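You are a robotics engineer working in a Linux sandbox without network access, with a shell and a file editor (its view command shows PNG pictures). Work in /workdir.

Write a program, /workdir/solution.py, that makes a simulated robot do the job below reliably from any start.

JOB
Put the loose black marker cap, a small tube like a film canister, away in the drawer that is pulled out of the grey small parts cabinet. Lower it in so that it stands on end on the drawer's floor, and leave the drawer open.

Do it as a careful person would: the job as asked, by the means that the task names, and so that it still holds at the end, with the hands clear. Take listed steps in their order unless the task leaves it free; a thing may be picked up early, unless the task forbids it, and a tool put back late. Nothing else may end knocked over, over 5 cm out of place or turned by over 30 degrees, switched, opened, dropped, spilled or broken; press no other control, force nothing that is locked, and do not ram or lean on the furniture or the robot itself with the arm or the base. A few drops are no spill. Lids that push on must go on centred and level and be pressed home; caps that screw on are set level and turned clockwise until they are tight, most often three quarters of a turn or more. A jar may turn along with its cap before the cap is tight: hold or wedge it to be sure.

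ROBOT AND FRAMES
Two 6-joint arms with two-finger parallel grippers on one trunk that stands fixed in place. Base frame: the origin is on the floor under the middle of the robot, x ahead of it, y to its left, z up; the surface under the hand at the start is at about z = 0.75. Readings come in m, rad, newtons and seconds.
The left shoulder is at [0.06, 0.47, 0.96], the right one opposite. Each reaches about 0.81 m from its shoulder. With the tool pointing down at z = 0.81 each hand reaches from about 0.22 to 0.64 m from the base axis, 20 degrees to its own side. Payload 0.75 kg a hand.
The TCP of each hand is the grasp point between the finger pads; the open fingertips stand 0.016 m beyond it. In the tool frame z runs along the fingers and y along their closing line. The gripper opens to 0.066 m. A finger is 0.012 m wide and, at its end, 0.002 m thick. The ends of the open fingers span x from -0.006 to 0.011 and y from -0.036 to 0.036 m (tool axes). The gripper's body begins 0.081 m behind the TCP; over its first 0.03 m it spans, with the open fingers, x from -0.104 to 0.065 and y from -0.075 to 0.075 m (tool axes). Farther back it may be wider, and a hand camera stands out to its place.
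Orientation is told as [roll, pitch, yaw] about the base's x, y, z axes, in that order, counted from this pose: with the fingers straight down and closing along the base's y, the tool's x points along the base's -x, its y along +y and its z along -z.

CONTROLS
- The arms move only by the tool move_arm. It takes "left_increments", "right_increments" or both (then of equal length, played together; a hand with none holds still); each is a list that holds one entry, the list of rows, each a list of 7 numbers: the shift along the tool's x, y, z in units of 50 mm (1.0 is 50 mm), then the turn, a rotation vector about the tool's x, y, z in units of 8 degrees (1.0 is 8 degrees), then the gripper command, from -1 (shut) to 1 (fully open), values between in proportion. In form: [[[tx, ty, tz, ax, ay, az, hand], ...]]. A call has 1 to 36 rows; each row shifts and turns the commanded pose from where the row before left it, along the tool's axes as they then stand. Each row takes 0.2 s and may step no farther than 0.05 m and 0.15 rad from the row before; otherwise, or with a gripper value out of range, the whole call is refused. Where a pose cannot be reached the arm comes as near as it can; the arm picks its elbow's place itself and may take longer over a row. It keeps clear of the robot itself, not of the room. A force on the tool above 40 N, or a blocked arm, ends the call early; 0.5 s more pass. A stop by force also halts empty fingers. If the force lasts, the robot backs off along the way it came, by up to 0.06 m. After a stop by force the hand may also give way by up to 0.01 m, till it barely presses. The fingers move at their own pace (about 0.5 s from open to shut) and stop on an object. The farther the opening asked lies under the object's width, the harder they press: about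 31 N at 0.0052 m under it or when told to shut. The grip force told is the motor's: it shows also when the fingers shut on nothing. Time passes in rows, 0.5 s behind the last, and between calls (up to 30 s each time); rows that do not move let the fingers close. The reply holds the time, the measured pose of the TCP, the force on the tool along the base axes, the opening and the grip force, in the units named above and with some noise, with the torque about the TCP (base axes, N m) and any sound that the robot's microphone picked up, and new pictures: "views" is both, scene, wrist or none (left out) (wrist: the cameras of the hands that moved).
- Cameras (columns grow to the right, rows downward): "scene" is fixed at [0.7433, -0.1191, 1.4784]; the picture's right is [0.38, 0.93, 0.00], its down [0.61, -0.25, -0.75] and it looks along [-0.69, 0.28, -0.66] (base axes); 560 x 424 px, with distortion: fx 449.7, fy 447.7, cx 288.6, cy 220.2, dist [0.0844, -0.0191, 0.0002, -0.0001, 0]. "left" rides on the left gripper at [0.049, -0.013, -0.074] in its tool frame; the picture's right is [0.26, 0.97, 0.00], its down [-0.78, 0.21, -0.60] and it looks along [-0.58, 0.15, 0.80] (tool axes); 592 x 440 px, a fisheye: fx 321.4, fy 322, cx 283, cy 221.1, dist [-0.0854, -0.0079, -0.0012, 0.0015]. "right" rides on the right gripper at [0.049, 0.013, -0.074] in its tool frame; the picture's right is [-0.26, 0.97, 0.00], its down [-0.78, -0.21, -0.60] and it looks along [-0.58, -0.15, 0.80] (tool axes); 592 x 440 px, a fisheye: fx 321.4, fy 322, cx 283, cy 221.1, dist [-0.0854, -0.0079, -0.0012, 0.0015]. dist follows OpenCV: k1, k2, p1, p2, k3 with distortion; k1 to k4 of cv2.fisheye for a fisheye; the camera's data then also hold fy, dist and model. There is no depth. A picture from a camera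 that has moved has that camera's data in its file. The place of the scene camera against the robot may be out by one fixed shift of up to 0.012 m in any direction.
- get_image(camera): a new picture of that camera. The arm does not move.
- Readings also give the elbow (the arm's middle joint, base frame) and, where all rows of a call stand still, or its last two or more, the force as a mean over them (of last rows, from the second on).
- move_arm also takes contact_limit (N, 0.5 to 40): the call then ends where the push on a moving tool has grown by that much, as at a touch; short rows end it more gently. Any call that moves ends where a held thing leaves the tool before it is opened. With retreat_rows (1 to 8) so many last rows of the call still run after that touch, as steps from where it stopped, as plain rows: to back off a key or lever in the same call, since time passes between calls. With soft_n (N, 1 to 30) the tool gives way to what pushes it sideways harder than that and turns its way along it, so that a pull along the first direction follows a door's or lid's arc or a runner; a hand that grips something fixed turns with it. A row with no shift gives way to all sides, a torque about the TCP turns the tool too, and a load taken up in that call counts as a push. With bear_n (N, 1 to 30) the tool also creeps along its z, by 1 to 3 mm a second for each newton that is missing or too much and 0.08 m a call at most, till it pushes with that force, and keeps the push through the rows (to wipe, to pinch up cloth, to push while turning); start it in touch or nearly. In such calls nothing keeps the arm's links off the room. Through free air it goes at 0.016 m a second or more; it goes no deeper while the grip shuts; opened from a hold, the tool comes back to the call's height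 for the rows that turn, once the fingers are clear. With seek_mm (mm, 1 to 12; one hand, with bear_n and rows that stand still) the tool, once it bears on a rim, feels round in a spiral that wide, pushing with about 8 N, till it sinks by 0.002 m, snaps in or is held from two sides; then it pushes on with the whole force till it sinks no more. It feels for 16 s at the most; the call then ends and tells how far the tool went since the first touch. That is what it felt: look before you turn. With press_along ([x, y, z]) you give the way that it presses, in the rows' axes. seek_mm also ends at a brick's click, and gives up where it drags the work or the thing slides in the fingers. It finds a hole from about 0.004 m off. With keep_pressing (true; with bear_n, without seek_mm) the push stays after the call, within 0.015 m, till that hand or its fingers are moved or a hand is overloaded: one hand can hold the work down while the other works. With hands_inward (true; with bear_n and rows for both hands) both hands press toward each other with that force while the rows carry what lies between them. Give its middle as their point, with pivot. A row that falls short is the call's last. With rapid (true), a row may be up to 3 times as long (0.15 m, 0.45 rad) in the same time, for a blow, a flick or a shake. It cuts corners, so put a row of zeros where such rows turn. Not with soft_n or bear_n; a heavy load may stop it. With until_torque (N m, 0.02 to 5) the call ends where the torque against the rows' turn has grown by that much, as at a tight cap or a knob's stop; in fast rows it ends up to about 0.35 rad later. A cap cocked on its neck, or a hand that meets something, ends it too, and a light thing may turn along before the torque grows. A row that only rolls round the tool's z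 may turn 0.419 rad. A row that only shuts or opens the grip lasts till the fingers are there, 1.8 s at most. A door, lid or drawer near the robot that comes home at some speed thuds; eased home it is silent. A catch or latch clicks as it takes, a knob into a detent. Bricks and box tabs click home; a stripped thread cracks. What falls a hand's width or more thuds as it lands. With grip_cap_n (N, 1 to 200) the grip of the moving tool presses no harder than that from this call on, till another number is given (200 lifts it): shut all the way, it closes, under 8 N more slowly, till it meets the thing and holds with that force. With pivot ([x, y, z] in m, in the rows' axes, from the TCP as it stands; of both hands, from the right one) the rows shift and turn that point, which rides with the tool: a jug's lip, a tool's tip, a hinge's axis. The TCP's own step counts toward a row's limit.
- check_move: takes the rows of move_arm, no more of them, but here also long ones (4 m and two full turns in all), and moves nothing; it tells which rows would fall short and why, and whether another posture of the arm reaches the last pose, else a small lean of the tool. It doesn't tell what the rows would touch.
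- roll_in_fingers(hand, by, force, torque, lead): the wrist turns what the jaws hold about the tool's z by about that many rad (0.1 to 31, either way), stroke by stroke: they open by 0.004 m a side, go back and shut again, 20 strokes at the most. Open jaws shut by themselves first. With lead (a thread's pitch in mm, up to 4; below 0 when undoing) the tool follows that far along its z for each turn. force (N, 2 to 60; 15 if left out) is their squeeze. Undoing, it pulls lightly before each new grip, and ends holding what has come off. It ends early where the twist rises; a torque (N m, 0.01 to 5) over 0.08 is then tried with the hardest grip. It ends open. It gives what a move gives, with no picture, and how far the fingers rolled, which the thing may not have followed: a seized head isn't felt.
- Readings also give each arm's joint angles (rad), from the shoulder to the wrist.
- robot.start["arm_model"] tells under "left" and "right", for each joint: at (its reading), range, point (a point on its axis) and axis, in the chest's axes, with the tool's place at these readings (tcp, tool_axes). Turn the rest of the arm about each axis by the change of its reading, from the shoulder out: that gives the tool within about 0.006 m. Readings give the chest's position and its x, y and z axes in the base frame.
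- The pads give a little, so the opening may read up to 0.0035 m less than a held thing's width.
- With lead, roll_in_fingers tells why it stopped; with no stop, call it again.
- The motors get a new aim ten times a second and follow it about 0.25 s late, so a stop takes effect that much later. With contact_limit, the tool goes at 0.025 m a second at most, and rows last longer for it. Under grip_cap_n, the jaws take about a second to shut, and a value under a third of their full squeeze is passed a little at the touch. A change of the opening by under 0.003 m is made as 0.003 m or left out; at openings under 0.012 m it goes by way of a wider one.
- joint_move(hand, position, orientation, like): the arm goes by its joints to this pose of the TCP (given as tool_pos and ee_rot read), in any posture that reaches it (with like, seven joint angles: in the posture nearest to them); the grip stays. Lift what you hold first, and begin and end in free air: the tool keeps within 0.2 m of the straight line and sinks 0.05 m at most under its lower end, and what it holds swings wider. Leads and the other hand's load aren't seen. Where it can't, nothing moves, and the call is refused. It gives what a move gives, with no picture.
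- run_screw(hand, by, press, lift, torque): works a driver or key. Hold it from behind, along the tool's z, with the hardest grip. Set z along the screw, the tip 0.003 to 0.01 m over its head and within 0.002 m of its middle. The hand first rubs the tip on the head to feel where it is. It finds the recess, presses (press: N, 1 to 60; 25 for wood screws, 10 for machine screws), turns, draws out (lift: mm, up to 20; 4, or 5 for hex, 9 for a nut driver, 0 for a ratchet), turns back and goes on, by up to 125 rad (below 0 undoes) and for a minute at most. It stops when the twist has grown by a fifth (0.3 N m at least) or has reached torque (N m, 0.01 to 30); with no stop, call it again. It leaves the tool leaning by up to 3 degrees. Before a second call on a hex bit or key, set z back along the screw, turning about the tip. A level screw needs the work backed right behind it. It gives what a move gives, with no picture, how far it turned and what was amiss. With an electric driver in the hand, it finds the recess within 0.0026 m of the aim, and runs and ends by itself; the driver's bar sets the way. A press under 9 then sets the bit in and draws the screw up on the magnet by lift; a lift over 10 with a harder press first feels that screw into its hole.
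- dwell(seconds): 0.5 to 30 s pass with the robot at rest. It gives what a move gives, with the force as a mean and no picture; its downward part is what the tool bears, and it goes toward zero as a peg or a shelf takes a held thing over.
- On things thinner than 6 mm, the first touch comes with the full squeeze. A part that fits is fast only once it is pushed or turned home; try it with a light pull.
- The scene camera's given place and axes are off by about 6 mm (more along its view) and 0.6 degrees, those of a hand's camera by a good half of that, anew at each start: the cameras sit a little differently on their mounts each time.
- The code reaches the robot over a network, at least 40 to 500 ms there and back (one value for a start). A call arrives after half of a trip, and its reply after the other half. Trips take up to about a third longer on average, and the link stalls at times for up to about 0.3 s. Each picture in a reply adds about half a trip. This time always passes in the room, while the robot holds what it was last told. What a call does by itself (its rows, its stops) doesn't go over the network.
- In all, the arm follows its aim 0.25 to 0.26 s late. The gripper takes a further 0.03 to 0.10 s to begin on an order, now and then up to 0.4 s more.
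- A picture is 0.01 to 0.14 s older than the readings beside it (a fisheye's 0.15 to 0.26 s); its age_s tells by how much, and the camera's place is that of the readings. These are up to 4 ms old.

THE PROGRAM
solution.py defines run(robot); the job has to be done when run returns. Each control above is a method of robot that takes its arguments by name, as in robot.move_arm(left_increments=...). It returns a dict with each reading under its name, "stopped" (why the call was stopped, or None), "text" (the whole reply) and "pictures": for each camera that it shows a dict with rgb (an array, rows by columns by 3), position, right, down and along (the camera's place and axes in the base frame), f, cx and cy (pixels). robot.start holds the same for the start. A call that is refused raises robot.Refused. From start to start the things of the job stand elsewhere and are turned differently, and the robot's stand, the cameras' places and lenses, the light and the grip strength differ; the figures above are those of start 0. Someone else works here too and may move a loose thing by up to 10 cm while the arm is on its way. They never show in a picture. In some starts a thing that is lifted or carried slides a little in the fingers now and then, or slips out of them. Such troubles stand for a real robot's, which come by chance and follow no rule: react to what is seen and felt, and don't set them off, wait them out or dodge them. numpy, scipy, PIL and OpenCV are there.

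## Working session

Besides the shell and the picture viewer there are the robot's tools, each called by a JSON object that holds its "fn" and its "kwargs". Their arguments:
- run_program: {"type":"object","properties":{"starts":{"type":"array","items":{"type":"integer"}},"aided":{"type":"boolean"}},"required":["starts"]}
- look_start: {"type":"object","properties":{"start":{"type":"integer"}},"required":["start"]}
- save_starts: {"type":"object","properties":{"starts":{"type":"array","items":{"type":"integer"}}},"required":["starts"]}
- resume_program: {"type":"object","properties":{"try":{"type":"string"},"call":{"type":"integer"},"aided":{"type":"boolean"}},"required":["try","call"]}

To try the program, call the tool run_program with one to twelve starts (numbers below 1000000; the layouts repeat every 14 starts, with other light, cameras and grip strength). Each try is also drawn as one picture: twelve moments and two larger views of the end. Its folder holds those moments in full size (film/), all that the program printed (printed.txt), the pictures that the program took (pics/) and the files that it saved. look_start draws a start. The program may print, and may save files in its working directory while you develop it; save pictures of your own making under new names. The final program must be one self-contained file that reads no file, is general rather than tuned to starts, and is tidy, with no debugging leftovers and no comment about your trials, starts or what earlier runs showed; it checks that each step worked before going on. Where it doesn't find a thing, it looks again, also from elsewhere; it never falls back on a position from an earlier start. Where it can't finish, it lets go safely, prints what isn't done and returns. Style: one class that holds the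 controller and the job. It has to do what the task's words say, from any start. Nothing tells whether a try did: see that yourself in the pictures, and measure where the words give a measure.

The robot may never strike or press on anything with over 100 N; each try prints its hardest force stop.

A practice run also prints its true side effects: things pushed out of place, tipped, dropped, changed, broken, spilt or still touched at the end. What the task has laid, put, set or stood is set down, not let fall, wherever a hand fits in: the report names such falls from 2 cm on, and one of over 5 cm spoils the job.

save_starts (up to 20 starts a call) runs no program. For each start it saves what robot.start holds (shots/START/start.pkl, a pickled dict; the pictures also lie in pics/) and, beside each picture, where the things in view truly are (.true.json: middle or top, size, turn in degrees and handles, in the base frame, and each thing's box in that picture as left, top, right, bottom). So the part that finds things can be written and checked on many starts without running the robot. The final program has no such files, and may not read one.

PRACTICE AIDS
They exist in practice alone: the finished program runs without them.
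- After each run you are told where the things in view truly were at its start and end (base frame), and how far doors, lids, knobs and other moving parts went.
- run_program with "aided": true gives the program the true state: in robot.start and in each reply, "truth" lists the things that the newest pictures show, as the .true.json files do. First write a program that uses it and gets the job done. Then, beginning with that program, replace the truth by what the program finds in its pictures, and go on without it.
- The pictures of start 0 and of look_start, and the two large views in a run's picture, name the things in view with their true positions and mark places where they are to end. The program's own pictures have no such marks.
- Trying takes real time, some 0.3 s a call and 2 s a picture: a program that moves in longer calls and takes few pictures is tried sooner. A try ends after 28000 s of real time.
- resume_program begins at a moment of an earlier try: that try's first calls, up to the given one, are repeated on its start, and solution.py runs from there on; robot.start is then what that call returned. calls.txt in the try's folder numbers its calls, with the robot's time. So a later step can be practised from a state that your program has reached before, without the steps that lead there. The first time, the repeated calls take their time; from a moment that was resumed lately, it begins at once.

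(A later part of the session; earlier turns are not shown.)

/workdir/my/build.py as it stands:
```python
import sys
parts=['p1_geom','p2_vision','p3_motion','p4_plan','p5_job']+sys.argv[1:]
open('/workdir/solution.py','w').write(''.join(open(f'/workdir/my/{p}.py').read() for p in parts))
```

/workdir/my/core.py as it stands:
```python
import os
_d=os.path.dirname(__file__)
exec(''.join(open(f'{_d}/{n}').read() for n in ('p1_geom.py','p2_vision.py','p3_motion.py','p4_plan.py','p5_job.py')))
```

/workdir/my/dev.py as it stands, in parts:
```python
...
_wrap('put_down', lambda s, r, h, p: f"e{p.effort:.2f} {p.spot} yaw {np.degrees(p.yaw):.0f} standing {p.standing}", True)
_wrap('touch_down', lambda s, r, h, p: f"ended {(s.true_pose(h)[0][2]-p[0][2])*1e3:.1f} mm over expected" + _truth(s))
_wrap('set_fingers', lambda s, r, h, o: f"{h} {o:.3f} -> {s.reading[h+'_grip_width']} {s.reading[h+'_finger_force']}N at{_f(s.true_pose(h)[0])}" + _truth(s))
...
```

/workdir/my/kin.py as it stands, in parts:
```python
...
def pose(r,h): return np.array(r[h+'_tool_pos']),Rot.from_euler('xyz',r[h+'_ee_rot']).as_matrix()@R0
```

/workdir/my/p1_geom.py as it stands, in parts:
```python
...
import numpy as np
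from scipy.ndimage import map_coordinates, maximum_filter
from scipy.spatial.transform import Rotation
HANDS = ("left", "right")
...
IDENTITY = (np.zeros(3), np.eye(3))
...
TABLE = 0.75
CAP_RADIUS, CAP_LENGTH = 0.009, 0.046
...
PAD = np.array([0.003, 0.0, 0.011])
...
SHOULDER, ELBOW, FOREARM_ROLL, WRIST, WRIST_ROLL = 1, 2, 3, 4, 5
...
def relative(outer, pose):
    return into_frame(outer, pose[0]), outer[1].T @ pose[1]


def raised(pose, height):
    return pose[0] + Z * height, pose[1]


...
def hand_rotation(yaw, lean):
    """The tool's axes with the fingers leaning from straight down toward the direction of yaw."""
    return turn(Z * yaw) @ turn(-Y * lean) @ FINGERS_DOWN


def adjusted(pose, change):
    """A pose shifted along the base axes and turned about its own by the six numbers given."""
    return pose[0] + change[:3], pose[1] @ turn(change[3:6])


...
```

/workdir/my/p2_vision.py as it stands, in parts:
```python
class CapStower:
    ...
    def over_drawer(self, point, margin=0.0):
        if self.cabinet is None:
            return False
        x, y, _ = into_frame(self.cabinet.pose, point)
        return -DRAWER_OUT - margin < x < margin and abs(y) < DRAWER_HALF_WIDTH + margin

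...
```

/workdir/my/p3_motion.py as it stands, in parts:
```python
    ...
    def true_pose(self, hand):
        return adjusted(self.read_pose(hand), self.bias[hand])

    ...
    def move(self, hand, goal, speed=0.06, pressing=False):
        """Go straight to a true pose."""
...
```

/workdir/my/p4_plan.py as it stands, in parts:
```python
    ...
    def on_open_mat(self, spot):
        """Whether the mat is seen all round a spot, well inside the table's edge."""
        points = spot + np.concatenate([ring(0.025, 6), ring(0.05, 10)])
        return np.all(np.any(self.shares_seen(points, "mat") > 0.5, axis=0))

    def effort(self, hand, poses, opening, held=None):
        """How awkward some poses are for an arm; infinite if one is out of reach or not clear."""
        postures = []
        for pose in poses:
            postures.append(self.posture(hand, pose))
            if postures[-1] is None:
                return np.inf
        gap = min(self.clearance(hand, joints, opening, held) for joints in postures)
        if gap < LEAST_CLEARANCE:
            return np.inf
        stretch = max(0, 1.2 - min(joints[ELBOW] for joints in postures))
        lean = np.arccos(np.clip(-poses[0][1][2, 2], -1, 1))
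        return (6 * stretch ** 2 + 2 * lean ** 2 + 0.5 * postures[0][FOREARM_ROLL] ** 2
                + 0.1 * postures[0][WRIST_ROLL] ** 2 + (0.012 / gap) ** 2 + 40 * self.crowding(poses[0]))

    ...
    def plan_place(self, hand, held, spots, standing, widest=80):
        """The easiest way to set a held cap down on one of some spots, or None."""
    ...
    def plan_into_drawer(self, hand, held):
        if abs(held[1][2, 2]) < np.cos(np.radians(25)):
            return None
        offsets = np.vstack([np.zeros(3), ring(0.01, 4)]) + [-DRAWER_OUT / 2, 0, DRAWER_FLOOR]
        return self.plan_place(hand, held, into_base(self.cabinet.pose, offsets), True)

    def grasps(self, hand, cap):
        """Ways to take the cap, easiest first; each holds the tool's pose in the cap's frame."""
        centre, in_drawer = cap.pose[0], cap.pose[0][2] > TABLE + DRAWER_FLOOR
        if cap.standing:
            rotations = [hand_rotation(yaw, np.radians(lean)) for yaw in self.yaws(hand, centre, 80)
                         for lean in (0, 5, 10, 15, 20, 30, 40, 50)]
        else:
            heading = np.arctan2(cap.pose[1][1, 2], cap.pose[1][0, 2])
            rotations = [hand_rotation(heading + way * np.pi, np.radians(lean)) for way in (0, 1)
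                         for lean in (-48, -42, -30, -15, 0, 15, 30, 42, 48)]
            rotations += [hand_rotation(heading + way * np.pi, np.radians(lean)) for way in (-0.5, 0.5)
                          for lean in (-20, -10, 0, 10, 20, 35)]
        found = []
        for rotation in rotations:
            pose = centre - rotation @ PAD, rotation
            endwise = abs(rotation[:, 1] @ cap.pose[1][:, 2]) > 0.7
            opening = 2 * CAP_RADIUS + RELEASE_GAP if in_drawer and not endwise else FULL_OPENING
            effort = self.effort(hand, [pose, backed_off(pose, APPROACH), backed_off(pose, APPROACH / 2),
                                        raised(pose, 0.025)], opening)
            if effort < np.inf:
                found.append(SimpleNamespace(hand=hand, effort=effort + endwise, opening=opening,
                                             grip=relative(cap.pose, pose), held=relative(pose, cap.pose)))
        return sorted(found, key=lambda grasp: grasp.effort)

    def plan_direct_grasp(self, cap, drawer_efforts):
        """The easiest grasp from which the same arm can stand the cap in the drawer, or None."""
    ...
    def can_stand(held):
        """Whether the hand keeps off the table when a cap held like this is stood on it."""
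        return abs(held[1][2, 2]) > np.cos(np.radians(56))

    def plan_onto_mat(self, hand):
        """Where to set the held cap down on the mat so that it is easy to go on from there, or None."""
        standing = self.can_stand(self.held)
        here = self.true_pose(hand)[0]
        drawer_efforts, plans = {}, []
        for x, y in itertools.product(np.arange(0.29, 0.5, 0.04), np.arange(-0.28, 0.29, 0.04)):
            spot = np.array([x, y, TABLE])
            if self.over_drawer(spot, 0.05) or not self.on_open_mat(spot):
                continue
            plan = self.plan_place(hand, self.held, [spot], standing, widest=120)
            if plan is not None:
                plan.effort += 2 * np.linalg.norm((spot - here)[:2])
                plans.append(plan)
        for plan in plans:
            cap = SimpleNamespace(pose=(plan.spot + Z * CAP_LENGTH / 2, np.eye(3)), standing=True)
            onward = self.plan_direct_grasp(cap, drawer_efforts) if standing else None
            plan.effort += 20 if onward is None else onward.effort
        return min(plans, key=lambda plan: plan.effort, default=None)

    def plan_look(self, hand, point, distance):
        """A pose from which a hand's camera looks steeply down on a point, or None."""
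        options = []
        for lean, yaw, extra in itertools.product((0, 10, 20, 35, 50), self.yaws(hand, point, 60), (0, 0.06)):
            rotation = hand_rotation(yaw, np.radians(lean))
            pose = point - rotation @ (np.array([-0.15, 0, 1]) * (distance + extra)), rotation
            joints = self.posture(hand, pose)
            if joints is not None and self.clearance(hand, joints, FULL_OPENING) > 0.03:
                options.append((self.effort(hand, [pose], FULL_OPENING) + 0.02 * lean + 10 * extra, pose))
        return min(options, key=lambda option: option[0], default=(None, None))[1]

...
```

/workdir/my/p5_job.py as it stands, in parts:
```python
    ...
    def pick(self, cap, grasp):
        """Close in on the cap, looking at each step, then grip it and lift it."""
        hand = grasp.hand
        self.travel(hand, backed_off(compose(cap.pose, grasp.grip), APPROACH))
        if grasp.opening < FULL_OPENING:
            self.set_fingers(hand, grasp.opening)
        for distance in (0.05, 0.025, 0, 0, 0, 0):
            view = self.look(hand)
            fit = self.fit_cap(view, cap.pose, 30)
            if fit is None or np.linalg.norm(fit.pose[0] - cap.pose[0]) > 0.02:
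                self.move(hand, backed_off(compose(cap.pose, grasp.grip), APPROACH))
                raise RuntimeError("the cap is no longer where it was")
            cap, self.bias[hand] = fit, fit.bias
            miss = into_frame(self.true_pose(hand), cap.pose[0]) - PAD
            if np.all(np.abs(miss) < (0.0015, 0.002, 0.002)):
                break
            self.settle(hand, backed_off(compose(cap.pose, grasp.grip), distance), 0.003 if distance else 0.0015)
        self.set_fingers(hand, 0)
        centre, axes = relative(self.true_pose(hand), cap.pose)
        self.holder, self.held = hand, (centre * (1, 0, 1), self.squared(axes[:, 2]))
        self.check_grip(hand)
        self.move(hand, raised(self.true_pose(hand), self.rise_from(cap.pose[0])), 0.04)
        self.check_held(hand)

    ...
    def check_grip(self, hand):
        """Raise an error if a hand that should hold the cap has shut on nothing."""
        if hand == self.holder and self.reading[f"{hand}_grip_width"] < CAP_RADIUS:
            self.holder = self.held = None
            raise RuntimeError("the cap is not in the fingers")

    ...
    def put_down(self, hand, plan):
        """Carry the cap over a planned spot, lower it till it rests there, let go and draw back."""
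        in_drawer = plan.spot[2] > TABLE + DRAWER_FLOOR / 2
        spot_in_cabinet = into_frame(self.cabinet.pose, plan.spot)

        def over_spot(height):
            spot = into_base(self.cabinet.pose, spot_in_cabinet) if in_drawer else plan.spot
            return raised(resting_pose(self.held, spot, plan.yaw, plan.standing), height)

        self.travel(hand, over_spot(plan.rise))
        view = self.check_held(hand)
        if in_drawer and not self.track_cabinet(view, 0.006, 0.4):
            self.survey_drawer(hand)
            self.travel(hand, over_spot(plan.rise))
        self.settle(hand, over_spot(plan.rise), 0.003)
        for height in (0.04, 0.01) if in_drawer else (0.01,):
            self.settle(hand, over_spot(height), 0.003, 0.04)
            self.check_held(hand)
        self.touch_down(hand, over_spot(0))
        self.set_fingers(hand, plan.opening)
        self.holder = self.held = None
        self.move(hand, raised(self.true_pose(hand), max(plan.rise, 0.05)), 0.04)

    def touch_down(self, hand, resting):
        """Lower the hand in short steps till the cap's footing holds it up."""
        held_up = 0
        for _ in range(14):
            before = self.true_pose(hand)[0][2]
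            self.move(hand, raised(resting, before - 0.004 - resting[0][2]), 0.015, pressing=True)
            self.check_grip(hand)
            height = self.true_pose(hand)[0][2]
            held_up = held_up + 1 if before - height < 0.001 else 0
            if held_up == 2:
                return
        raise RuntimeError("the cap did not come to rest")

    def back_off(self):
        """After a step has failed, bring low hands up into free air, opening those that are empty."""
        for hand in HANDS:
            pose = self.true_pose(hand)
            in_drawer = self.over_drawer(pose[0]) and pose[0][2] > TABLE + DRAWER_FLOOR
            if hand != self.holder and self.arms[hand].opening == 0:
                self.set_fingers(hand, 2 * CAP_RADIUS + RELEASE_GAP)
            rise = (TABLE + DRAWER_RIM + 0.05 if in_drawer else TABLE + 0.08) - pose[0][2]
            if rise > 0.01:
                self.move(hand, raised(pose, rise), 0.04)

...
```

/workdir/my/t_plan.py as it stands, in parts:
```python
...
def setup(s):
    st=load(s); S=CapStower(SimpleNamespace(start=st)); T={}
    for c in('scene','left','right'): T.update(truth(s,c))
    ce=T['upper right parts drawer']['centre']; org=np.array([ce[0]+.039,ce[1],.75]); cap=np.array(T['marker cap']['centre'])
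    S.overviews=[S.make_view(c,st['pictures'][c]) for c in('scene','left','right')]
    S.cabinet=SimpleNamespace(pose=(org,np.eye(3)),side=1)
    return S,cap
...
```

{"fn": "run_program", "kwargs": {"starts": [0], "aided": true}}

```text
start 0: the program ran to its end; ended at 87 s after 48 calls; force stops 0; side effects: none; picture: runs/005_start0/film.png
truly, at the start (base frame, m): marker cap middle [0.37, -0.059, 0.773], turned 90.0 degrees; upper right parts drawer middle [0.371, 0.177, 0.865], slid to 0.13 (shut 0.0, open 0.14); white thermo-hygrometer middle [0.55, 0.316, 0.96], turned 132.0 degrees; upper left parts drawer middle [0.501, 0.325, 0.865], slid to 0.0 (shut 0.0, open 0.14); grey small parts cabinet middle [0.51, 0.251, 0.837], turned 90.0 degrees; lower right parts drawer middle [0.501, 0.177, 0.78], slid to 0.0 (shut 0.0, open 0.14); lower left parts drawer middle [0.501, 0.325, 0.78], slid to 0.0 (shut 0.0, open 0.14)
truly, at the end (base frame, m): marker cap middle [0.347, 0.188, 0.868], turned 66.0 degrees; upper right parts drawer middle [0.372, 0.177, 0.865], slid to 0.129 (shut 0.0, open 0.14); white thermo-hygrometer middle [0.55, 0.316, 0.96], turned 132.0 degrees; upper left parts drawer middle [0.501, 0.325, 0.865], slid to 0.0 (shut 0.0, open 0.14); blue crate middle [0.42, 0.611, 0.852], turned 90.0 degrees; dark red crate middle [0.52, -0.53, 0.86], turned 90.0 degrees; grey small parts cabinet middle [0.51, 0.251, 0.837], turned 90.0 degrees; lower left parts drawer middle [0.501, 0.325, 0.78], slid to 0.0 (shut 0.0, open 0.14); lower right parts drawer middle [0.501, 0.177, 0.78], slid to 0.0 (shut 0.0, open 0.14)
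truly, parts that move: upper right parts drawer slides from 0 (shut) to 140 (open) mm: 130 at the start, 128 to 130 on the way, 129 at the end; upper left parts drawer slides from 0 (shut) to 140 (open) mm: 0 at the start, 0 to 0 on the way, 0 at the end; lower right parts drawer slides from 0 (shut) to 140 (open) mm: 0 at the start, 0 to 0 on the way, 0 at the end; lower left parts drawer slides from 0 (shut) to 140 (open) mm: 0 at the start, 0 to 0 on the way, 0 at the end
 -0.2] dz2.2 tw[0.0 -1.8 -0.3] (0.1s)
53     move left at[345.7 190.1 975.3] err[0.5 -0.7 4.8] q[0.7 0.1 1.8 0.2 1.1 -0.8] F[4.5, -2.6, 1.8] w0.0167
55     move left at[345.0 191.0 971.9] err[-0.2 0.2 1.4] q[0.7 0.1 1.8 0.2 1.1 -0.9] F[-0.2, -0.4, -3.8] w0.0167
57     move left at[344.5 192.0 918.1] err[-0.7 1.2 1.1] q[0.7 0.1 1.9 0.2 0.9 -0.9] F[-3.5, 2.2, -3.5] w0.0167
57   look: #14 left w0.0167 TRUE [0.344, 0.19, 0.909] tilt 1 (0.1s)
57   fit_held_cap: q1.00 n36 s0.3 c[2.1 -0.1 9.8] axis[-15.0 0.4 -55.3] world[344.5 191.5 908.1] [0.1 -0.1 57.3] (0.0s)
60     move left at[346.0 190.9 887.9] err[0.7 -0.0 0.4] q[0.7 0.2 2.0 0.2 0.8 -0.9] F[1.3, 0.5, -2.6] w0.0167
60   look: #15 left w0.0167 TRUE [0.346, 0.189, 0.879] tilt 1 (0.1s)
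60   fit_held_cap: q1.00 n36 s0.4 c[1.8 -0.3 9.9] axis[-15.3 0.4 -55.2] world[345.9 190.0 877.9] [-0.0 -0.2 57.3] (0.0s)
62     press left at[346.6 190.4 883.7] err[1.2 -0.9 -0.2] q[0.7 0.2 2.0 0.2 0.8 -0.9] F[2.3, -3.0, -1.4] w0.0167
64     press left at[344.7 191.9 879.2] err[-0.7 0.6 -0.5] q[0.7 0.2 2.0 0.2 0.8 -0.9] F[-5.4, 4.5, -4.5] w0.0167
66     press left at[346.8 190.0 877.5] err[1.4 -1.3 2.3] q[0.7 0.2 2.0 0.2 0.8 -0.9] F[2.1, -1.3, 1.5] w0.0167
67     press left at[347.2 190.0 877.5] err[1.8 -1.3 4.0] q[0.7 0.2 2.0 0.2 0.8 -0.9] F[6.6, -4.0, 3.7] w0.0167
69     press left at[346.4 190.1 877.4] err[1.0 -1.2 3.9] q[0.7 0.2 2.0 0.2 0.8 -0.9] F[-5.5, 4.3, -1.4] w0.0167
69   touch_down: ended -0.1 mm over expected TRUE [0.347, 0.188, 0.869] tilt 1 (0.0s)
71   set_fingers: left 0.038 -> 0.0376 0.0N at[346.9 190.2 877.6] TRUE [0.347, 0.188, 0.868] tilt 0 (0.0s)
75     move left at[346.1 190.8 972.4] err[-0.8 0.6 1.3] q[0.7 0.1 1.8 0.2 1.1 -0.9] F[4.3, -3.4, 0.8] w0.0376
75   put_down: e1.02 [0.3468 0.1895 0.8445] yaw -84 standing True (0.5s)
75 > inspect_cap left
78     move left at[332.0 203.9 1007.6] err[0.2 -0.2 0.1] q[0.8 0.1 1.6 -0.0 1.4 -0.0] F[3.6, -3.6, 1.4] w0.0376
81   set_fingers: left 0.066 -> 0.0657 0.1N at[332.1 203.9 1007.8] TRUE [0.347, 0.188, 0.868] tilt 0 (0.0s)
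81   look: #16 left w0.0657 TRUE [0.347, 0.188, 0.868] tilt 0 (0.1s)
81   search_cap: left S q1.00 n56 s1.7 at[352.3 189.6 867.5] rot[0.0 0.0 0.0] dz3.6 tw[1.5 -1.9 -0.2] others L0.76 (0.7s)
84     move left at[332.2 204.0 1081.5] err[0.1 0.1 1.5] q[0.8 0.1 1.4 -0.0 1.7 -0.0] F[8.0, -6.5, 6.4] w0.0657
87     move left at[298.0 401.1 1112.7] err[-2.0 1.7 2.7] q[0.3 -0.3 1.8 -0.0 1.8 0.3] F[-3.6, 2.4, -3.0] w0.0657
The cap stands in the open drawer.
```

```bash
cd /workdir && cut -c1-210 runs/005_start0/printed.txt | head -70; ls runs/005_start0 runs/005_start0/film
```

```text
0   look: #0 scene TRUE [0.37, -0.059, 0.773] tilt 0 (0.0s)
0   look: #1 left w0.0661 TRUE [0.37, -0.059, 0.773] tilt 0 (0.1s)
0   look: #2 right w0.0661 TRUE [0.37, -0.059, 0.773] tilt 0 (0.1s)
0   search_cabinet: scene q0.92 n146 s1.4 at[413.8 176.1 750.0] rot[0.0 0.0 0.3] dz-5.3 tw[-0.4 0.1 -0.2] (0.5s)
0   search_cabinet: left q0.92 n163 s1.0 at[412.4 180.3 750.0] rot[0.0 0.0 0.7] dz1.0 tw[2.0 0.6 0.0] (0.4s)
0   search_cabinet: right q0.68 n81 s1.5 at[420.8 185.3 750.0] rot[0.0 0.0 -3.0] dz-7.2 tw[-0.5 1.5 -0.3] (0.4s)
0 > survey_drawer left
6     move right at[273.9 -67.2 1098.8] err[0.4 1.0 -2.9] q[1.1 0.4 0.9 -0.0 1.9 1.1] F[7.8, 16.6, 9.9] w0.0661
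10     move right at[298.9 -400.3 1115.4] err[-1.1 -0.7 5.4] q[0.3 -0.4 1.7 0.0 1.7 0.3] F[3.3, 0.4, 2.6] w0.0661
15     move left at[313.0 195.7 1070.8] err[1.1 -0.1 2.8] q[0.8 0.0 1.5 -0.0 1.6 0.0] F[3.3, -5.5, 3.2] w0.0661
15   look: #3 left w0.0661 TRUE [0.37, -0.059, 0.773] tilt 0 (0.1s)
15   track_cabinet: True q0.97 n180 s0.8 at[412.1 180.2 750.0] rot[0.0 0.0 0.7] dz1.6 tw[2.1 -1.2 -0.2] (0.1s)
15 > find_cap
15   look: #4 scene TRUE [0.37, -0.059, 0.773] tilt 0 (0.0s)
15   look: #5 left w0.0661 TRUE [0.37, -0.059, 0.773] tilt 0 (0.1s)
15   look: #6 right w0.0661 TRUE [0.37, -0.059, 0.773] tilt 0 (0.1s)
15   search_cap: scene S q1.00 n60 s0.7 at[363.7 -60.7 773.0] rot[0.0 0.0 0.0] dz1.1 tw[-0.0 -0.0 0.0] others  (0.9s)
15   search_cap: left none (0.8s)
15   search_cap: right S q1.00 n64 s2.4 at[392.9 -59.8 773.0] rot[0.0 0.0 0.0] dz1.3 tw[-1.0 2.0 0.2] others L0.95 L0.95 (0.3s)
15   plan_grasp: left e1.56 direct True toolz[12.9 -22.5 -96.6] x[-48.0 83.8 -25.9] (1.2s)
15 > inspect_cap left
21     move left at[312.5 196.2 1080.7] err[-0.5 0.5 0.7] q[0.8 0.0 1.5 -0.0 1.6 0.0] F[-3.8, 2.9, -4.6] w0.0661
24     move left at[310.9 30.4 1077.3] err[-0.7 -0.0 -2.7] q[1.1 0.5 0.9 -0.0 1.7 0.0] F[1.1, -3.3, 2.3] w0.0661
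27     move left at[342.6 -21.8 904.8] err[1.2 -0.1 -2.4] q[1.1 0.7 1.0 -0.0 1.3 0.0] F[6.6, -10.6, 2.9] w0.0661
27   look: #7 left w0.0661 TRUE [0.37, -0.059, 0.773] tilt 0 (0.1s)
27   search_cap: left S q1.00 n60 s1.2 at[371.3 -56.5 773.0] rot[0.0 0.0 0.0] dz3.3 tw[1.6 -1.1 -0.1] others  (0.5s)
27   plan_grasp: left e1.56 direct True toolz[13.2 -22.3 -96.6] x[-49.2 83.2 -25.9] (1.1s)
27 > pick
31     move left at[357.9 -35.3 869.5] err[-1.6 1.2 -1.8] q[1.1 0.8 1.1 -0.0 1.1 0.0] F[-4.4, 9.0, -2.1] w0.0661
31   look: #8 left w0.0661 TRUE [0.37, -0.059, 0.773] tilt 0 (0.1s)
31   fit_cap: q1.00 n62 s1.0 at[371.4 -58.0 773.0] rot[0.0 0.0 0.0] dz4.4 tw[1.5 -1.5 -0.1] miss[-3.2 -0.5 90.1] (0.0s)
33     move left at[363.7 -47.1 831.0] err[-1.1 -0.2 -1.7] q[1.0 0.9 1.0 -0.0 1.0 0.0] F[-7.0, 10.8, -0.6] w0.0661
33   look: #9 left w0.0661 TRUE [0.37, -0.059, 0.773] tilt 0 (0.1s)
33   fit_cap: q1.00 n62 s0.5 at[371.1 -57.4 773.0] rot[0.0 0.0 0.0] dz4.1 tw[1.6 -1.3 -0.1] miss[-0.5 1.5 48.0] (0.0s)
35     move left at[367.8 -54.3 807.7] err[0.0 -2.4 -0.9] q[1.0 0.9 1.0 -0.0 1.0 0.0] F[1.1, -0.9, 0.1] w0.0661
35   look: #10 left w0.0661 TRUE [0.37, -0.059, 0.773] tilt 0 (0.1s)
35   fit_cap: q1.00 n64 s0.5 at[370.7 -57.5 773.0] rot[0.0 0.0 0.0] dz4.1 tw[1.5 -1.3 -0.1] miss[2.0 1.0 23.6] (0.0s)
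37     move left at[371.8 -56.8 784.1] err[1.0 0.8 -0.3] q[1.0 1.0 0.9 -0.0 1.0 0.0] F[-2.9, 8.7, 0.0] w0.0661
37   look: #11 left w0.0661 TRUE [0.37, -0.059, 0.773] tilt 0 (0.1s)
37   fit_cap: q1.00 n66 s0.4 at[370.8 -57.2 773.0] rot[0.0 0.0 0.0] dz3.6 tw[1.5 -1.2 -0.1] miss[-0.1 -1.1 -0.8] (0.0s)
41   set_fingers: left 0.000 -> 0.0167 30.1N at[370.7 -56.5 783.0] TRUE [0.37, -0.059, 0.773] tilt 0 (0.0s)
43     move left at[369.3 -53.7 797.9] err[-1.4 2.8 -10.1] q[1.0 1.0 0.9 -0.0 1.0 0.0] F[8.7, -15.4, -5.0] w0.0167
43   look: #12 left w0.0167 TRUE [0.369, -0.056, 0.788] tilt 1 (0.0s)
43   fit_held_cap: q1.00 n37 s0.4 c[2.0 0.0 9.4] axis[-14.4 0.2 -55.5] world[369.5 -54.0 788.3] [0.3 -0.6 57.3] (0.0s)
43 > put_down left
46     move left at[353.6 -26.9 967.3] err[-0.4 1.0 -3.3] q[1.0 0.7 0.9 -0.0 1.4 0.0] F[8.5, -13.4, 3.6] w0.0167
51     move left at[347.6 189.3 976.4] err[0.9 -0.6 5.8] q[0.7 0.1 1.8 0.2 1.1 -0.8] F[0.6, -0.6, -2.5] w0.0167
51   look: #13 left w0.0167 TRUE [0.347, 0.187, 0.966] tilt 2 (0.1s)
51   fit_held_cap: q0.97 n36 s0.6 c[2.0 0.0 9.3] axis[-14.8 0.3 -55.4] world[347.8 188.8 966.9] [-0.4 0.2 57.3] (0.0s)
51   track_cabinet: True q0.87 n61 s2.0 at[410.5 180.2 750.0] rot[0.0 0.0 -0.2] dz2.2 tw[0.0 -1.8 -0.3] (0.1s)
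53     move left at[345.7 190.1 975.3] err[0.5 -0.7 4.8] q[0.7 0.1 1.8 0.2 1.1 -0.8] F[4.5, -2.6, 1.8] w0.0167
55     move left at[345.0 191.0 971.9] err[-0.2 0.2 1.4] q[0.7 0.1 1.8 0.2 1.1 -0.9] F[-0.2, -0.4, -3.8] w0.0167
57     move left at[344.5 192.0 918.1] err[-0.7 1.2 1.1] q[0.7 0.1 1.9 0.2 0.9 -0.9] F[-3.5, 2.2, -3.5] w0.0167
57   look: #14 left w0.0167 TRUE [0.344, 0.19, 0.909] tilt 1 (0.1s)
57   fit_held_cap: q1.00 n36 s0.3 c[2.1 -0.1 9.8] axis[-15.0 0.4 -55.3] world[344.5 191.5 908.1] [0.1 -0.1 57.3] (0.0s)
60     move left at[346.0 190.9 887.9] err[0.7 -0.0 0.4] q[0.7 0.2 2.0 0.2 0.8 -0.9] F[1.3, 0.5, -2.6] w0.0167
60   look: #15 left w0.0167 TRUE [0.346, 0.189, 0.879] tilt 1 (0.1s)
60   fit_held_cap: q1.00 n36 s0.4 c[1.8 -0.3 9.9] axis[-15.3 0.4 -55.2] world[345.9 190.0 877.9] [-0.0 -0.2 57.3] (0.0s)
62     press left at[346.6 190.4 883.7] err[1.2 -0.9 -0.2] q[0.7 0.2 2.0 0.2 0.8 -0.9] F[2.3, -3.0, -1.4] w0.0167
64     press left at[344.7 191.9 879.2] err[-0.7 0.6 -0.5] q[0.7 0.2 2.0 0.2 0.8 -0.9] F[-5.4, 4.5, -4.5] w0.0167
66     press left at[346.8 190.0 877.5] err[1.4 -1.3 2.3] q[0.7 0.2 2.0 0.2 0.8 -0.9] F[2.1, -1.3, 1.5] w0.0167
67     press left at[347.2 190.0 877.5] err[1.8 -1.3 4.0] q[0.7 0.2 2.0 0.2 0.8 -0.9] F[6.6, -4.0, 3.7] w0.0167
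69     press left at[346.4 190.1 877.4] err[1.0 -1.2 3.9] q[0.7 0.2 2.0 0.2 0.8 -0.9] F[-5.5, 4.3, -1.4] w0.0167
69   touch_down: ended -0.1 mm over expected TRUE [0.347, 0.188, 0.869] tilt 1 (0.0s)
71   set_fingers: left 0.038 -> 0.0376 0.0N at[346.9 190.2 877.6] TRUE [0.347, 0.188, 0.868] tilt 0 (0.0s)
75     move left at[346.1 190.8 972.4] err[-0.8 0.6 1.3] q[0.7 0.1 1.8 0.2 1.1 -0.9] F[4.3, -3.4, 0.8] w0.0376
75   put_down: e1.02 [0.3468 0.1895 0.8445] yaw -84 standing True (0.5s)
75 > inspect_cap left
78     move left at[332.0 203.9 1007.6] err[0.2 -0.2 0.1] q[0.8 0.1 1.6 -0.0 1.4 -0.0] F[3.6, -3.6, 1.4] w0.0376
81   set_fingers: left 0.066 -> 0.0657 0.1N at[332.1 203.9 1007.8] TRUE [0.347, 0.188, 0.868] tilt 0 (0.0s)
runs/005_start0:
calls.txt
film
film.png
log.pkl
pics
printed.txt
solution.py

runs/005_start0/film:
00_0s.png
01_0s.png
02_11s.png
03_15s.png
04_27s.png
05_33s.png
06_46s.png
07_53s.png
08_66s.png
09_71s.png
10_84s.png
11_87s.png
```

View /workdir/runs/005_start0/film.png

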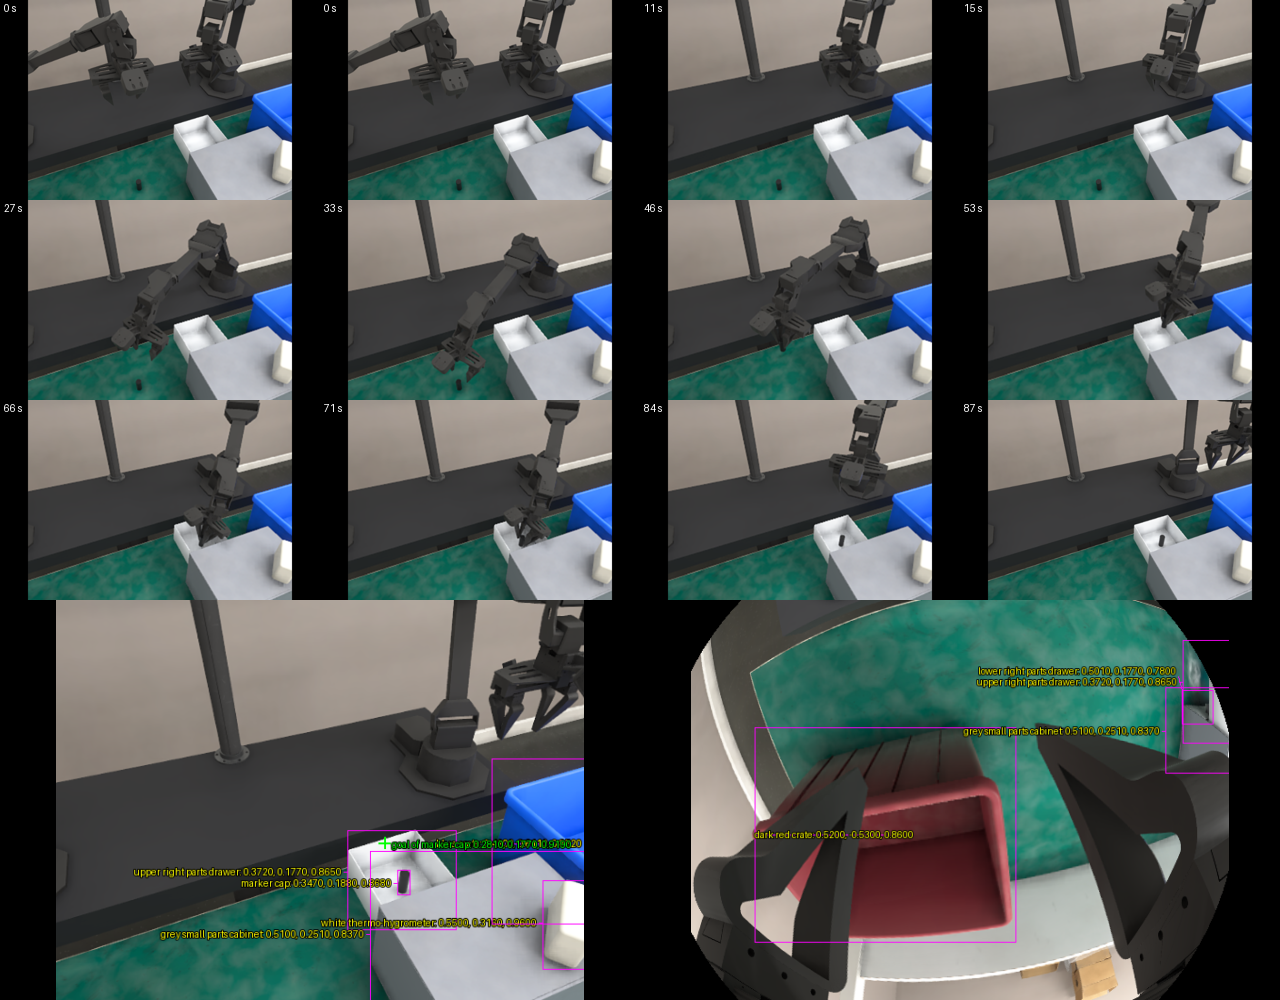

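```bash
cd /workdir && python3 -c "
from PIL import Image
im=Image.open('runs/005_start0/film.png').crop((330,800,600,930)).resize((1080,520),Image.LANCZOS); im.save('my/z.png')"; ls shots/0 shots/0/pics start0/pics; grep -il goal shots/0/pics/* start0/pics/*.json start0/* 2>/dev/null; cat shots/0/pics/*scene.true.json | head -c 2500
```

```text
shots/0:
pics
start.pkl

shots/0/pics:
000_left.json
000_left.png
000_left.true.json
000_right.json
000_right.png
000_right.true.json
000_scene.json
000_scene.png
000_scene.true.json

start0/pics:
000_left.json
000_left.png
000_right.json
000_right.png
000_scene.json
000_scene.png
{"time_s": 0.0, "things": [{"name": "marker cap", "centre": [0.37, -0.059, 0.773], "size": [0.018, 0.018, 0.046], "yaw": 90.0, "tilt": 0, "foot_top_z": [0.75, 0.796], "box": [229, 380, 242, 404]}, {"name": "upper right parts drawer", "centre": [0.371, 0.177, 0.865], "moves": "slides", "axis": [-1.0, 0.0, 0.0], "now": 0.13, "shut_open": [0.0, 0.14], "box": [309, 243, 424, 349]}, {"name": "white thermo-hygrometer", "centre": [0.55, 0.316, 0.96], "size": [0.095, 0.04, 0.07], "yaw": 132.0, "tilt": 0, "foot_top_z": [0.925, 0.995], "box": [516, 297, 574, 391]}, {"name": "upper left parts drawer", "centre": [0.501, 0.325, 0.865], "moves": "slides", "axis": [-1.0, 0.0, 0.0], "now": 0.0, "shut_open": [0.0, 0.14]}, {"name": "grey small parts cabinet", "centre": [0.51, 0.251, 0.837], "size": [0.3, 0.2, 0.175], "yaw": 90.0, "tilt": 0, "foot_top_z": [0.75, 0.925], "box": [333, 266, 594, 448]}, {"name": "lower right parts drawer", "centre": [0.501, 0.177, 0.78], "moves": "slides", "axis": [-1.0, 0.0, 0.0], "now": 0.0, "shut_open": [0.0, 0.14]}, {"name": "lower left parts drawer", "centre": [0.501, 0.325, 0.78], "moves": "slides", "axis": [-1.0, 0.0, 0.0], "now": 0.0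, "shut_open": [0.0, 0.14]}]}
```

View /workdir/my/z.png

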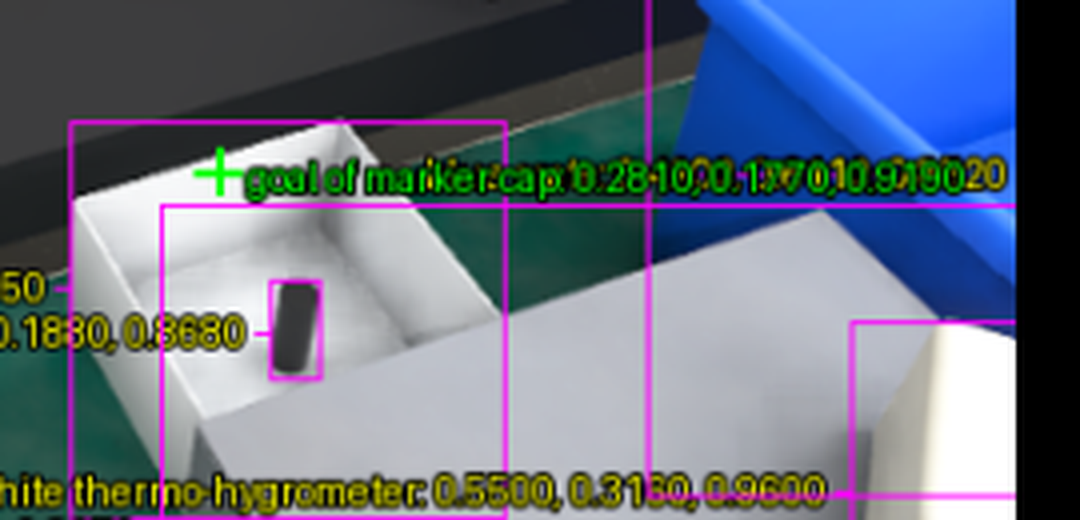

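```bash
cd /workdir
python3 - <<'E'
import re
p='/workdir/my/p4_plan.py'; s=open(p).read()
a=s.index('    def plan_onto_mat'); b=s.index('    def plan_look')
s=s[:a]+'''    def plan_onto_mat(self, hand):
        """Where to set the held cap down on the mat so that it is easy to go on from there, or None."""
        standing = self.can_stand(self.held)
        shoulders = np.array([arm.points[SHOULDER] for arm in self.arms.values()])
        spots = np.array(list(itertools.product(np.arange(0.27, 0.5, 0.03), np.arange(-0.3, 0.31, 0.03), [TABLE])))
        drawer_efforts, plans, leading_on = {}, [], 0
        for spot in sorted(spots, key=lambda spot: np.linalg.norm(spot - shoulders, axis=1).max()):
            if self.over_drawer(spot, 0.05) or not self.on_open_mat(spot):
                continue
            plan = self.plan_place(hand, self.held, [spot], standing, widest=120)
            if plan is None:
                continue
            cap = SimpleNamespace(pose=(spot + Z * CAP_LENGTH / 2, np.eye(3)), standing=True)
            onward = self.plan_direct_grasp(cap, drawer_efforts) if standing else None
            plan.effort += 20 if onward is None else onward.effort
            plans.append(plan)
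            leading_on += onward is not None or not standing
            if leading_on == 5 or len(plans) == 20:
                break
        return min(plans, key=lambda plan: plan.effort, default=None)

'''+s[b:]
open(p,'w').write(s)
E
python3 - <<'E'
import sys; sys.path.insert(0,'/workdir/my')
import os; os.chdir('/workdir')
from t_plan import *
for s in range(14):
    S,c=setup(s); print(s,'cab',S.cabinet.pose[0][:2],'cap',c[:2])
E
python3 my/t_plan.py "range(14)"
```

```text
0 cab [0.41  0.177] cap [ 0.37  -0.059]
1 cab [0.509 0.176] cap [ 0.469 -0.06 ]
2 cab [0.41  0.196] cap [ 0.37 -0.04]
3 cab [0.46  0.034] cap [ 0.42  -0.202]
4 cab [0.593 0.176] cap [ 0.553 -0.06 ]
5 cab [0.41  0.003] cap [ 0.37  -0.233]
6 cab [0.381 0.076] cap [ 0.341 -0.16 ]
7 cab [0.457 0.126] cap [ 0.417 -0.11 ]
8 cab [0.41  0.114] cap [ 0.37  -0.122]
9 cab [0.495 0.126] cap [ 0.455 -0.11 ]
10 cab [0.41  0.234] cap [ 0.37  -0.002]
11 cab [0.543 0.126] cap [ 0.503 -0.11 ]
12 cab [0.473 0.126] cap [ 0.433 -0.11 ]
13 cab [0.43  0.126] cap [ 0.39 -0.11]
 0 left e1.5 lean15 yaw-60 -> [0.345 0.187 0.845] lean15 yaw-85 clr14 |  1.6s
 1 right e0.2 lean15 yaw45 -> [ 0.3  -0.    0.75] lean15 yaw63 clr48 | left e0.4 lean0 yaw-83 -> [0.434 0.176 0.845] lean0 yaw2 clr23 |  12.0s
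 2 left e1.1 lean10 yaw-59 -> [0.345 0.196 0.845] lean10 yaw-4 clr18 |  2.0s
 3 right e5.0 lean20 yaw37 -> [0.395 0.034 0.845] lean20 yaw76 clr6 |  0.8s
 4 right e0.6 lean30 yaw40 -> [ 0.33 -0.    0.75] lean30 yaw80 clr61 | left e1.0 lean10 yaw-60 -> [0.528 0.176 0.845] lean10 yaw-12 clr17 |  9.0s
 5 right e1.0 lean10 yaw37 -> [ 0.345 -0.007  0.845] lean10 yaw98 clr16 |  1.7s
 6 right e3.0 lean20 yaw68 -> [0.316 0.066 0.845] lean20 yaw84 clr9 |  0.9s
 7 right e0.0 lean0 yaw25 -> [ 0.27 -0.03  0.75] lean0 yaw105 clr30 | left e0.5 lean5 yaw-87 -> [0.402 0.126 0.845] lean5 yaw-5 clr21 |  11.2s
 8 right e0.0 lean0 yaw28 -> [ 0.27 -0.06  0.75] lean0 yaw123 clr32 | left e0.9 lean5 yaw-68 -> [0.345 0.114 0.845] lean5 yaw-91 clr20 |  11.1s
 9 right e0.0 lean5 yaw42 -> [ 0.27 -0.03  0.75] lean5 yaw84 clr51 | left e0.5 lean5 yaw-87 -> [0.43  0.126 0.845] lean5 yaw-3 clr22 |  10.6s
10 left e0.6 lean5 yaw-57 -> [0.345 0.234 0.845] lean5 yaw0 clr23 |  2.5s
11 right e0.1 lean10 yaw39 -> [ 0.3  -0.    0.75] lean10 yaw63 clr47 | left e0.8 lean10 yaw-63 -> [0.468 0.126 0.845] lean10 yaw-0 clr19 |  9.7s
12 right e0.0 lean0 yaw24 -> [ 0.3  -0.03  0.75] lean0 yaw101 clr24 | left e0.7 lean5 yaw-84 -> [0.418 0.126 0.845] lean5 yaw-4 clr21 |  9.7s
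13 right e0.0 lean0 yaw27 -> [ 0.3  -0.06  0.75] lean0 yaw20 clr33 | left e0.9 lean10 yaw-66 -> [0.365 0.136 0.845] lean10 yaw-88 clr18 |  9.3s
```

```bash
cd /workdir && cat > my/ed.py <<'E'
def sub(part, old, new, count=1):
    p=f'/workdir/my/{part}.py'; s=open(p).read()
    assert s.count(old)>=1, ('missing', old)
    assert count!=1 or s.count(old)==1, ('many', old)
    open(p,'w').write(s.replace(old,new))
def between(part, a, b, new):
    p=f'/workdir/my/{part}.py'; s=open(p).read()
    i=s.index(a); j=s.index(b,i+1) if b else len(s)
    open(p,'w').write(s[:i]+new+s[j:])
E
python3 - <<'E'
import sys; sys.path.insert(0,'/workdir/my')
from ed import *
sub('p4_plan','''            pose = centre - rotation @ PAD, rotation
''','''            higher = np.interp(np.degrees(lean_of(rotation)), (10, 20), (0, 0.007)) if cap.standing else 0
            pose = centre + Z * higher - rotation @ PAD, rotation
''')
sub('p4_plan','''        lean = np.arccos(np.clip(-poses[0][1][2, 2], -1, 1))
        return (6 * stretch ** 2 + 2 * lean ** 2 +''','''        return (6 * stretch ** 2 + 2 * lean_of(poses[0][1]) ** 2 +''')
sub('p1_geom','''def adjusted(''','''def lean_of(rotation):
    return np.arccos(np.clip(-rotation[2, 2], -1, 1))


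def adjusted(''')
sub('p1_geom','import map_coordinates, maximum_filter','import map_coordinates')
sub('p5_job','cap.pose[0]) - PAD','cap.pose[0]) - grasp.held[0]')
between('p5_job','    def touch_down','    def back_off','''    def touch_down(self, hand, height):
        """Lower the hand in short steps till the cap's footing holds it up, at about the height given."""
        held_up = 0
        for _ in range(14):
            before = self.true_pose(hand)
            self.move(hand, raised(before, -0.004), 0.015, pressing=True)
            self.check_grip(hand)
            now = self.true_pose(hand)[0][2]
            held_up = held_up + 1 if before[0][2] - now < 0.001 else 0
            if held_up == 2:
                return
        raise RuntimeError("the cap did not come to rest")

''')
sub('p5_job','self.touch_down(hand, over_spot(0))','self.touch_down(hand, over_spot(0)[0][2])')
sub('dev','(s.true_pose(h)[0][2]-p[0][2])','(s.true_pose(h)[0][2]-p)')
E
python3 my/t_plan.py "(0,3,5,6)"; python3 my/build.py dev
```

```text
 0 left e1.4 lean15 yaw-60 -> [0.345 0.177 0.845] lean15 yaw-6 clr16 |  1.5s
 3 right e0.0 lean0 yaw37 -> [ 0.36 -0.21  0.75] lean0 yaw41 clr82 | right e0.0 lean0 yaw41 -> [ 0.36 -0.21  0.75] lean0 yaw41 clr82 | right e0.0 lean0 yaw41 -> [ 0.36 -0.21  0.75] lean0 yaw41 clr82 |  39.3s
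 5 right e1.0 lean10 yaw37 -> [ 0.345 -0.007  0.845] lean10 yaw98 clr16 |  1.3s
 6 right e2.2 lean20 yaw48 -> [0.316 0.076 0.845] lean20 yaw85 clr14 |  0.6s
```

```bash
cd /workdir && cat > my/t_spots.py <<'E'
from t_plan import *
s=int(sys.argv[1]); S,c=setup(s)
for hand in HANDS:
  o=hand
  for lean in (0,5,10,15,20,24):
    R=hand_rotation(0,np.radians(lean)); hi=np.interp(lean,(10,20),(0,.007)); held=relative((Z*hi-R@PAD,R),IDENTITY)
    p=S.plan_into_drawer(hand,held); o+=f' {lean}:'+('-' if p is None else f'{p.effort:.1f}')
  print(o)
ys=np.arange(-0.21,0.25,0.03); print('     ',' '.join(f'{y:5.2f}' for y in ys))
for x in np.arange(0.24,0.43,0.03):
    o=f'{x:.2f} '
    for y in ys:
        sp=np.array([x,y,TABLE]); cap=SimpleNamespace(pose=(sp+Z*.023,np.eye(3)),standing=True)
        g=S.grasps('left',cap)
        o+=('M' if S.on_open_mat(sp) else ' ')+('D' if S.over_drawer(sp,.05) else ' ')+(f'{np.degrees(lean_of(g[0].grip[1])):3.0f}' if g else '  -')+'|'
    print(o)
E
python3 my/t_spots.py 3
```

```text
left 0:- 5:1.1 10:0.8 15:0.8 20:1.1 24:1.6
right 0:- 5:- 10:- 15:- 20:- 24:2.8
      -0.21 -0.18 -0.15 -0.12 -0.09 -0.06 -0.03  0.00  0.03  0.06  0.09  0.12  0.15  0.18  0.21  0.24
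0.24     -|   30|   20|   20|   15|    5|    0|   20|   20|   20|   15|   10|    5|    0|    5|   15|
0.27    50|   40|   30|   20|   20|   30|   30|   30|   30|   30|   30|   20|    5|   10|    0|   20|
0.30 M   -|M  40|M  30|M  30|M  30|MD 40|MD 40|MD 40|MD 40|MD 40|MD 40|MD 40|MD 20|M  20|M  20|M  40|
0.33 M   -|M  50|M  50|M   -|M  50|MD 50|MD 50|MD 50|MD 50|MD 50| D 50| D 50| D 40|M  15|M  40|M  40|
0.36 M   -|M   -|M   -|M   -|M   -|MD  -| D  -| D  -| D  -| D  -| D  -| D 40| D 30|   50|M  30|M  50|
0.39 M   -|M   -|M   -|M   -|    -| D  -| D  -| D  -| D  -| D  -| D  -| D  -| D  -|    -|   30|   50|
0.42 M   -|M   -|M   -|    -|    -| D  -| D  -| D  -| D  -| D  -| D  -| D  -| D  -|    -|   40|   40|
```

```bash
cd /workdir && python3 - <<'E'
import sys; sys.path.insert(0,'/workdir/my')
from ed import *
sub('p4_plan','(0, 5, 10, 15, 20, 30, 40, 50)','(0, 5, 10, 15, 20, 25, 30, 40, 50)')
sub('p4_plan','np.cos(np.radians(25))','np.cos(np.radians(33))')
sub('p4_plan','(10, 20), (0, 0.007))','(10, 20, 30), (0, 0.007, 0.009))')
E
python3 my/t_plan.py "range(14)"; python3 my/build.py dev
```

```text
 0 left e1.4 lean15 yaw-60 -> [0.345 0.177 0.845] lean15 yaw-6 clr16 |  2.1s
 1 left e3.8 lean30 yaw-52 -> [0.444 0.166 0.845] lean30 yaw2 clr9 |  1.1s
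 2 left e1.1 lean15 yaw-59 -> [0.345 0.196 0.845] lean15 yaw-4 clr16 |  2.7s
 3 right e3.3 lean25 yaw17 -> [0.385 0.034 0.845] lean25 yaw97 clr10 |  1.0s
 4 right e0.6 lean30 yaw40 -> [ 0.33 -0.    0.75] lean30 yaw80 clr70 | left e1.0 lean10 yaw-60 -> [0.528 0.176 0.845] lean10 yaw-12 clr17 |  9.6s
 5 right e1.0 lean10 yaw37 -> [ 0.345 -0.007  0.845] lean10 yaw98 clr16 |  2.1s
 6 right e2.2 lean20 yaw48 -> [0.316 0.076 0.845] lean20 yaw85 clr14 |  1.1s
 7 right e0.0 lean0 yaw25 -> [ 0.27 -0.03  0.75] lean0 yaw105 clr30 | left e0.5 lean5 yaw-87 -> [0.402 0.126 0.845] lean5 yaw-5 clr21 |  12.2s
 8 left e4.0 lean30 yaw-62 -> [0.355 0.114 0.845] lean30 yaw-90 clr9 |  1.2s
 9 right e0.0 lean5 yaw42 -> [ 0.27 -0.03  0.75] lean5 yaw84 clr51 | left e0.5 lean5 yaw-87 -> [0.43  0.126 0.845] lean5 yaw-3 clr22 |  11.9s
10 left e0.6 lean5 yaw-57 -> [0.345 0.234 0.845] lean5 yaw0 clr23 |  3.1s
11 right e0.1 lean10 yaw39 -> [ 0.3  -0.    0.75] lean10 yaw63 clr47 | left e0.8 lean10 yaw-63 -> [0.468 0.126 0.845] lean10 yaw-0 clr19 |  11.4s
12 right e0.0 lean0 yaw24 -> [ 0.3  -0.03  0.75] lean0 yaw101 clr24 | left e0.7 lean5 yaw-84 -> [0.418 0.126 0.845] lean5 yaw-4 clr21 |  11.3s
13 left e4.1 lean30 yaw-60 -> [0.365 0.126 0.845] lean30 yaw-88 clr9 |  1.2s
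```

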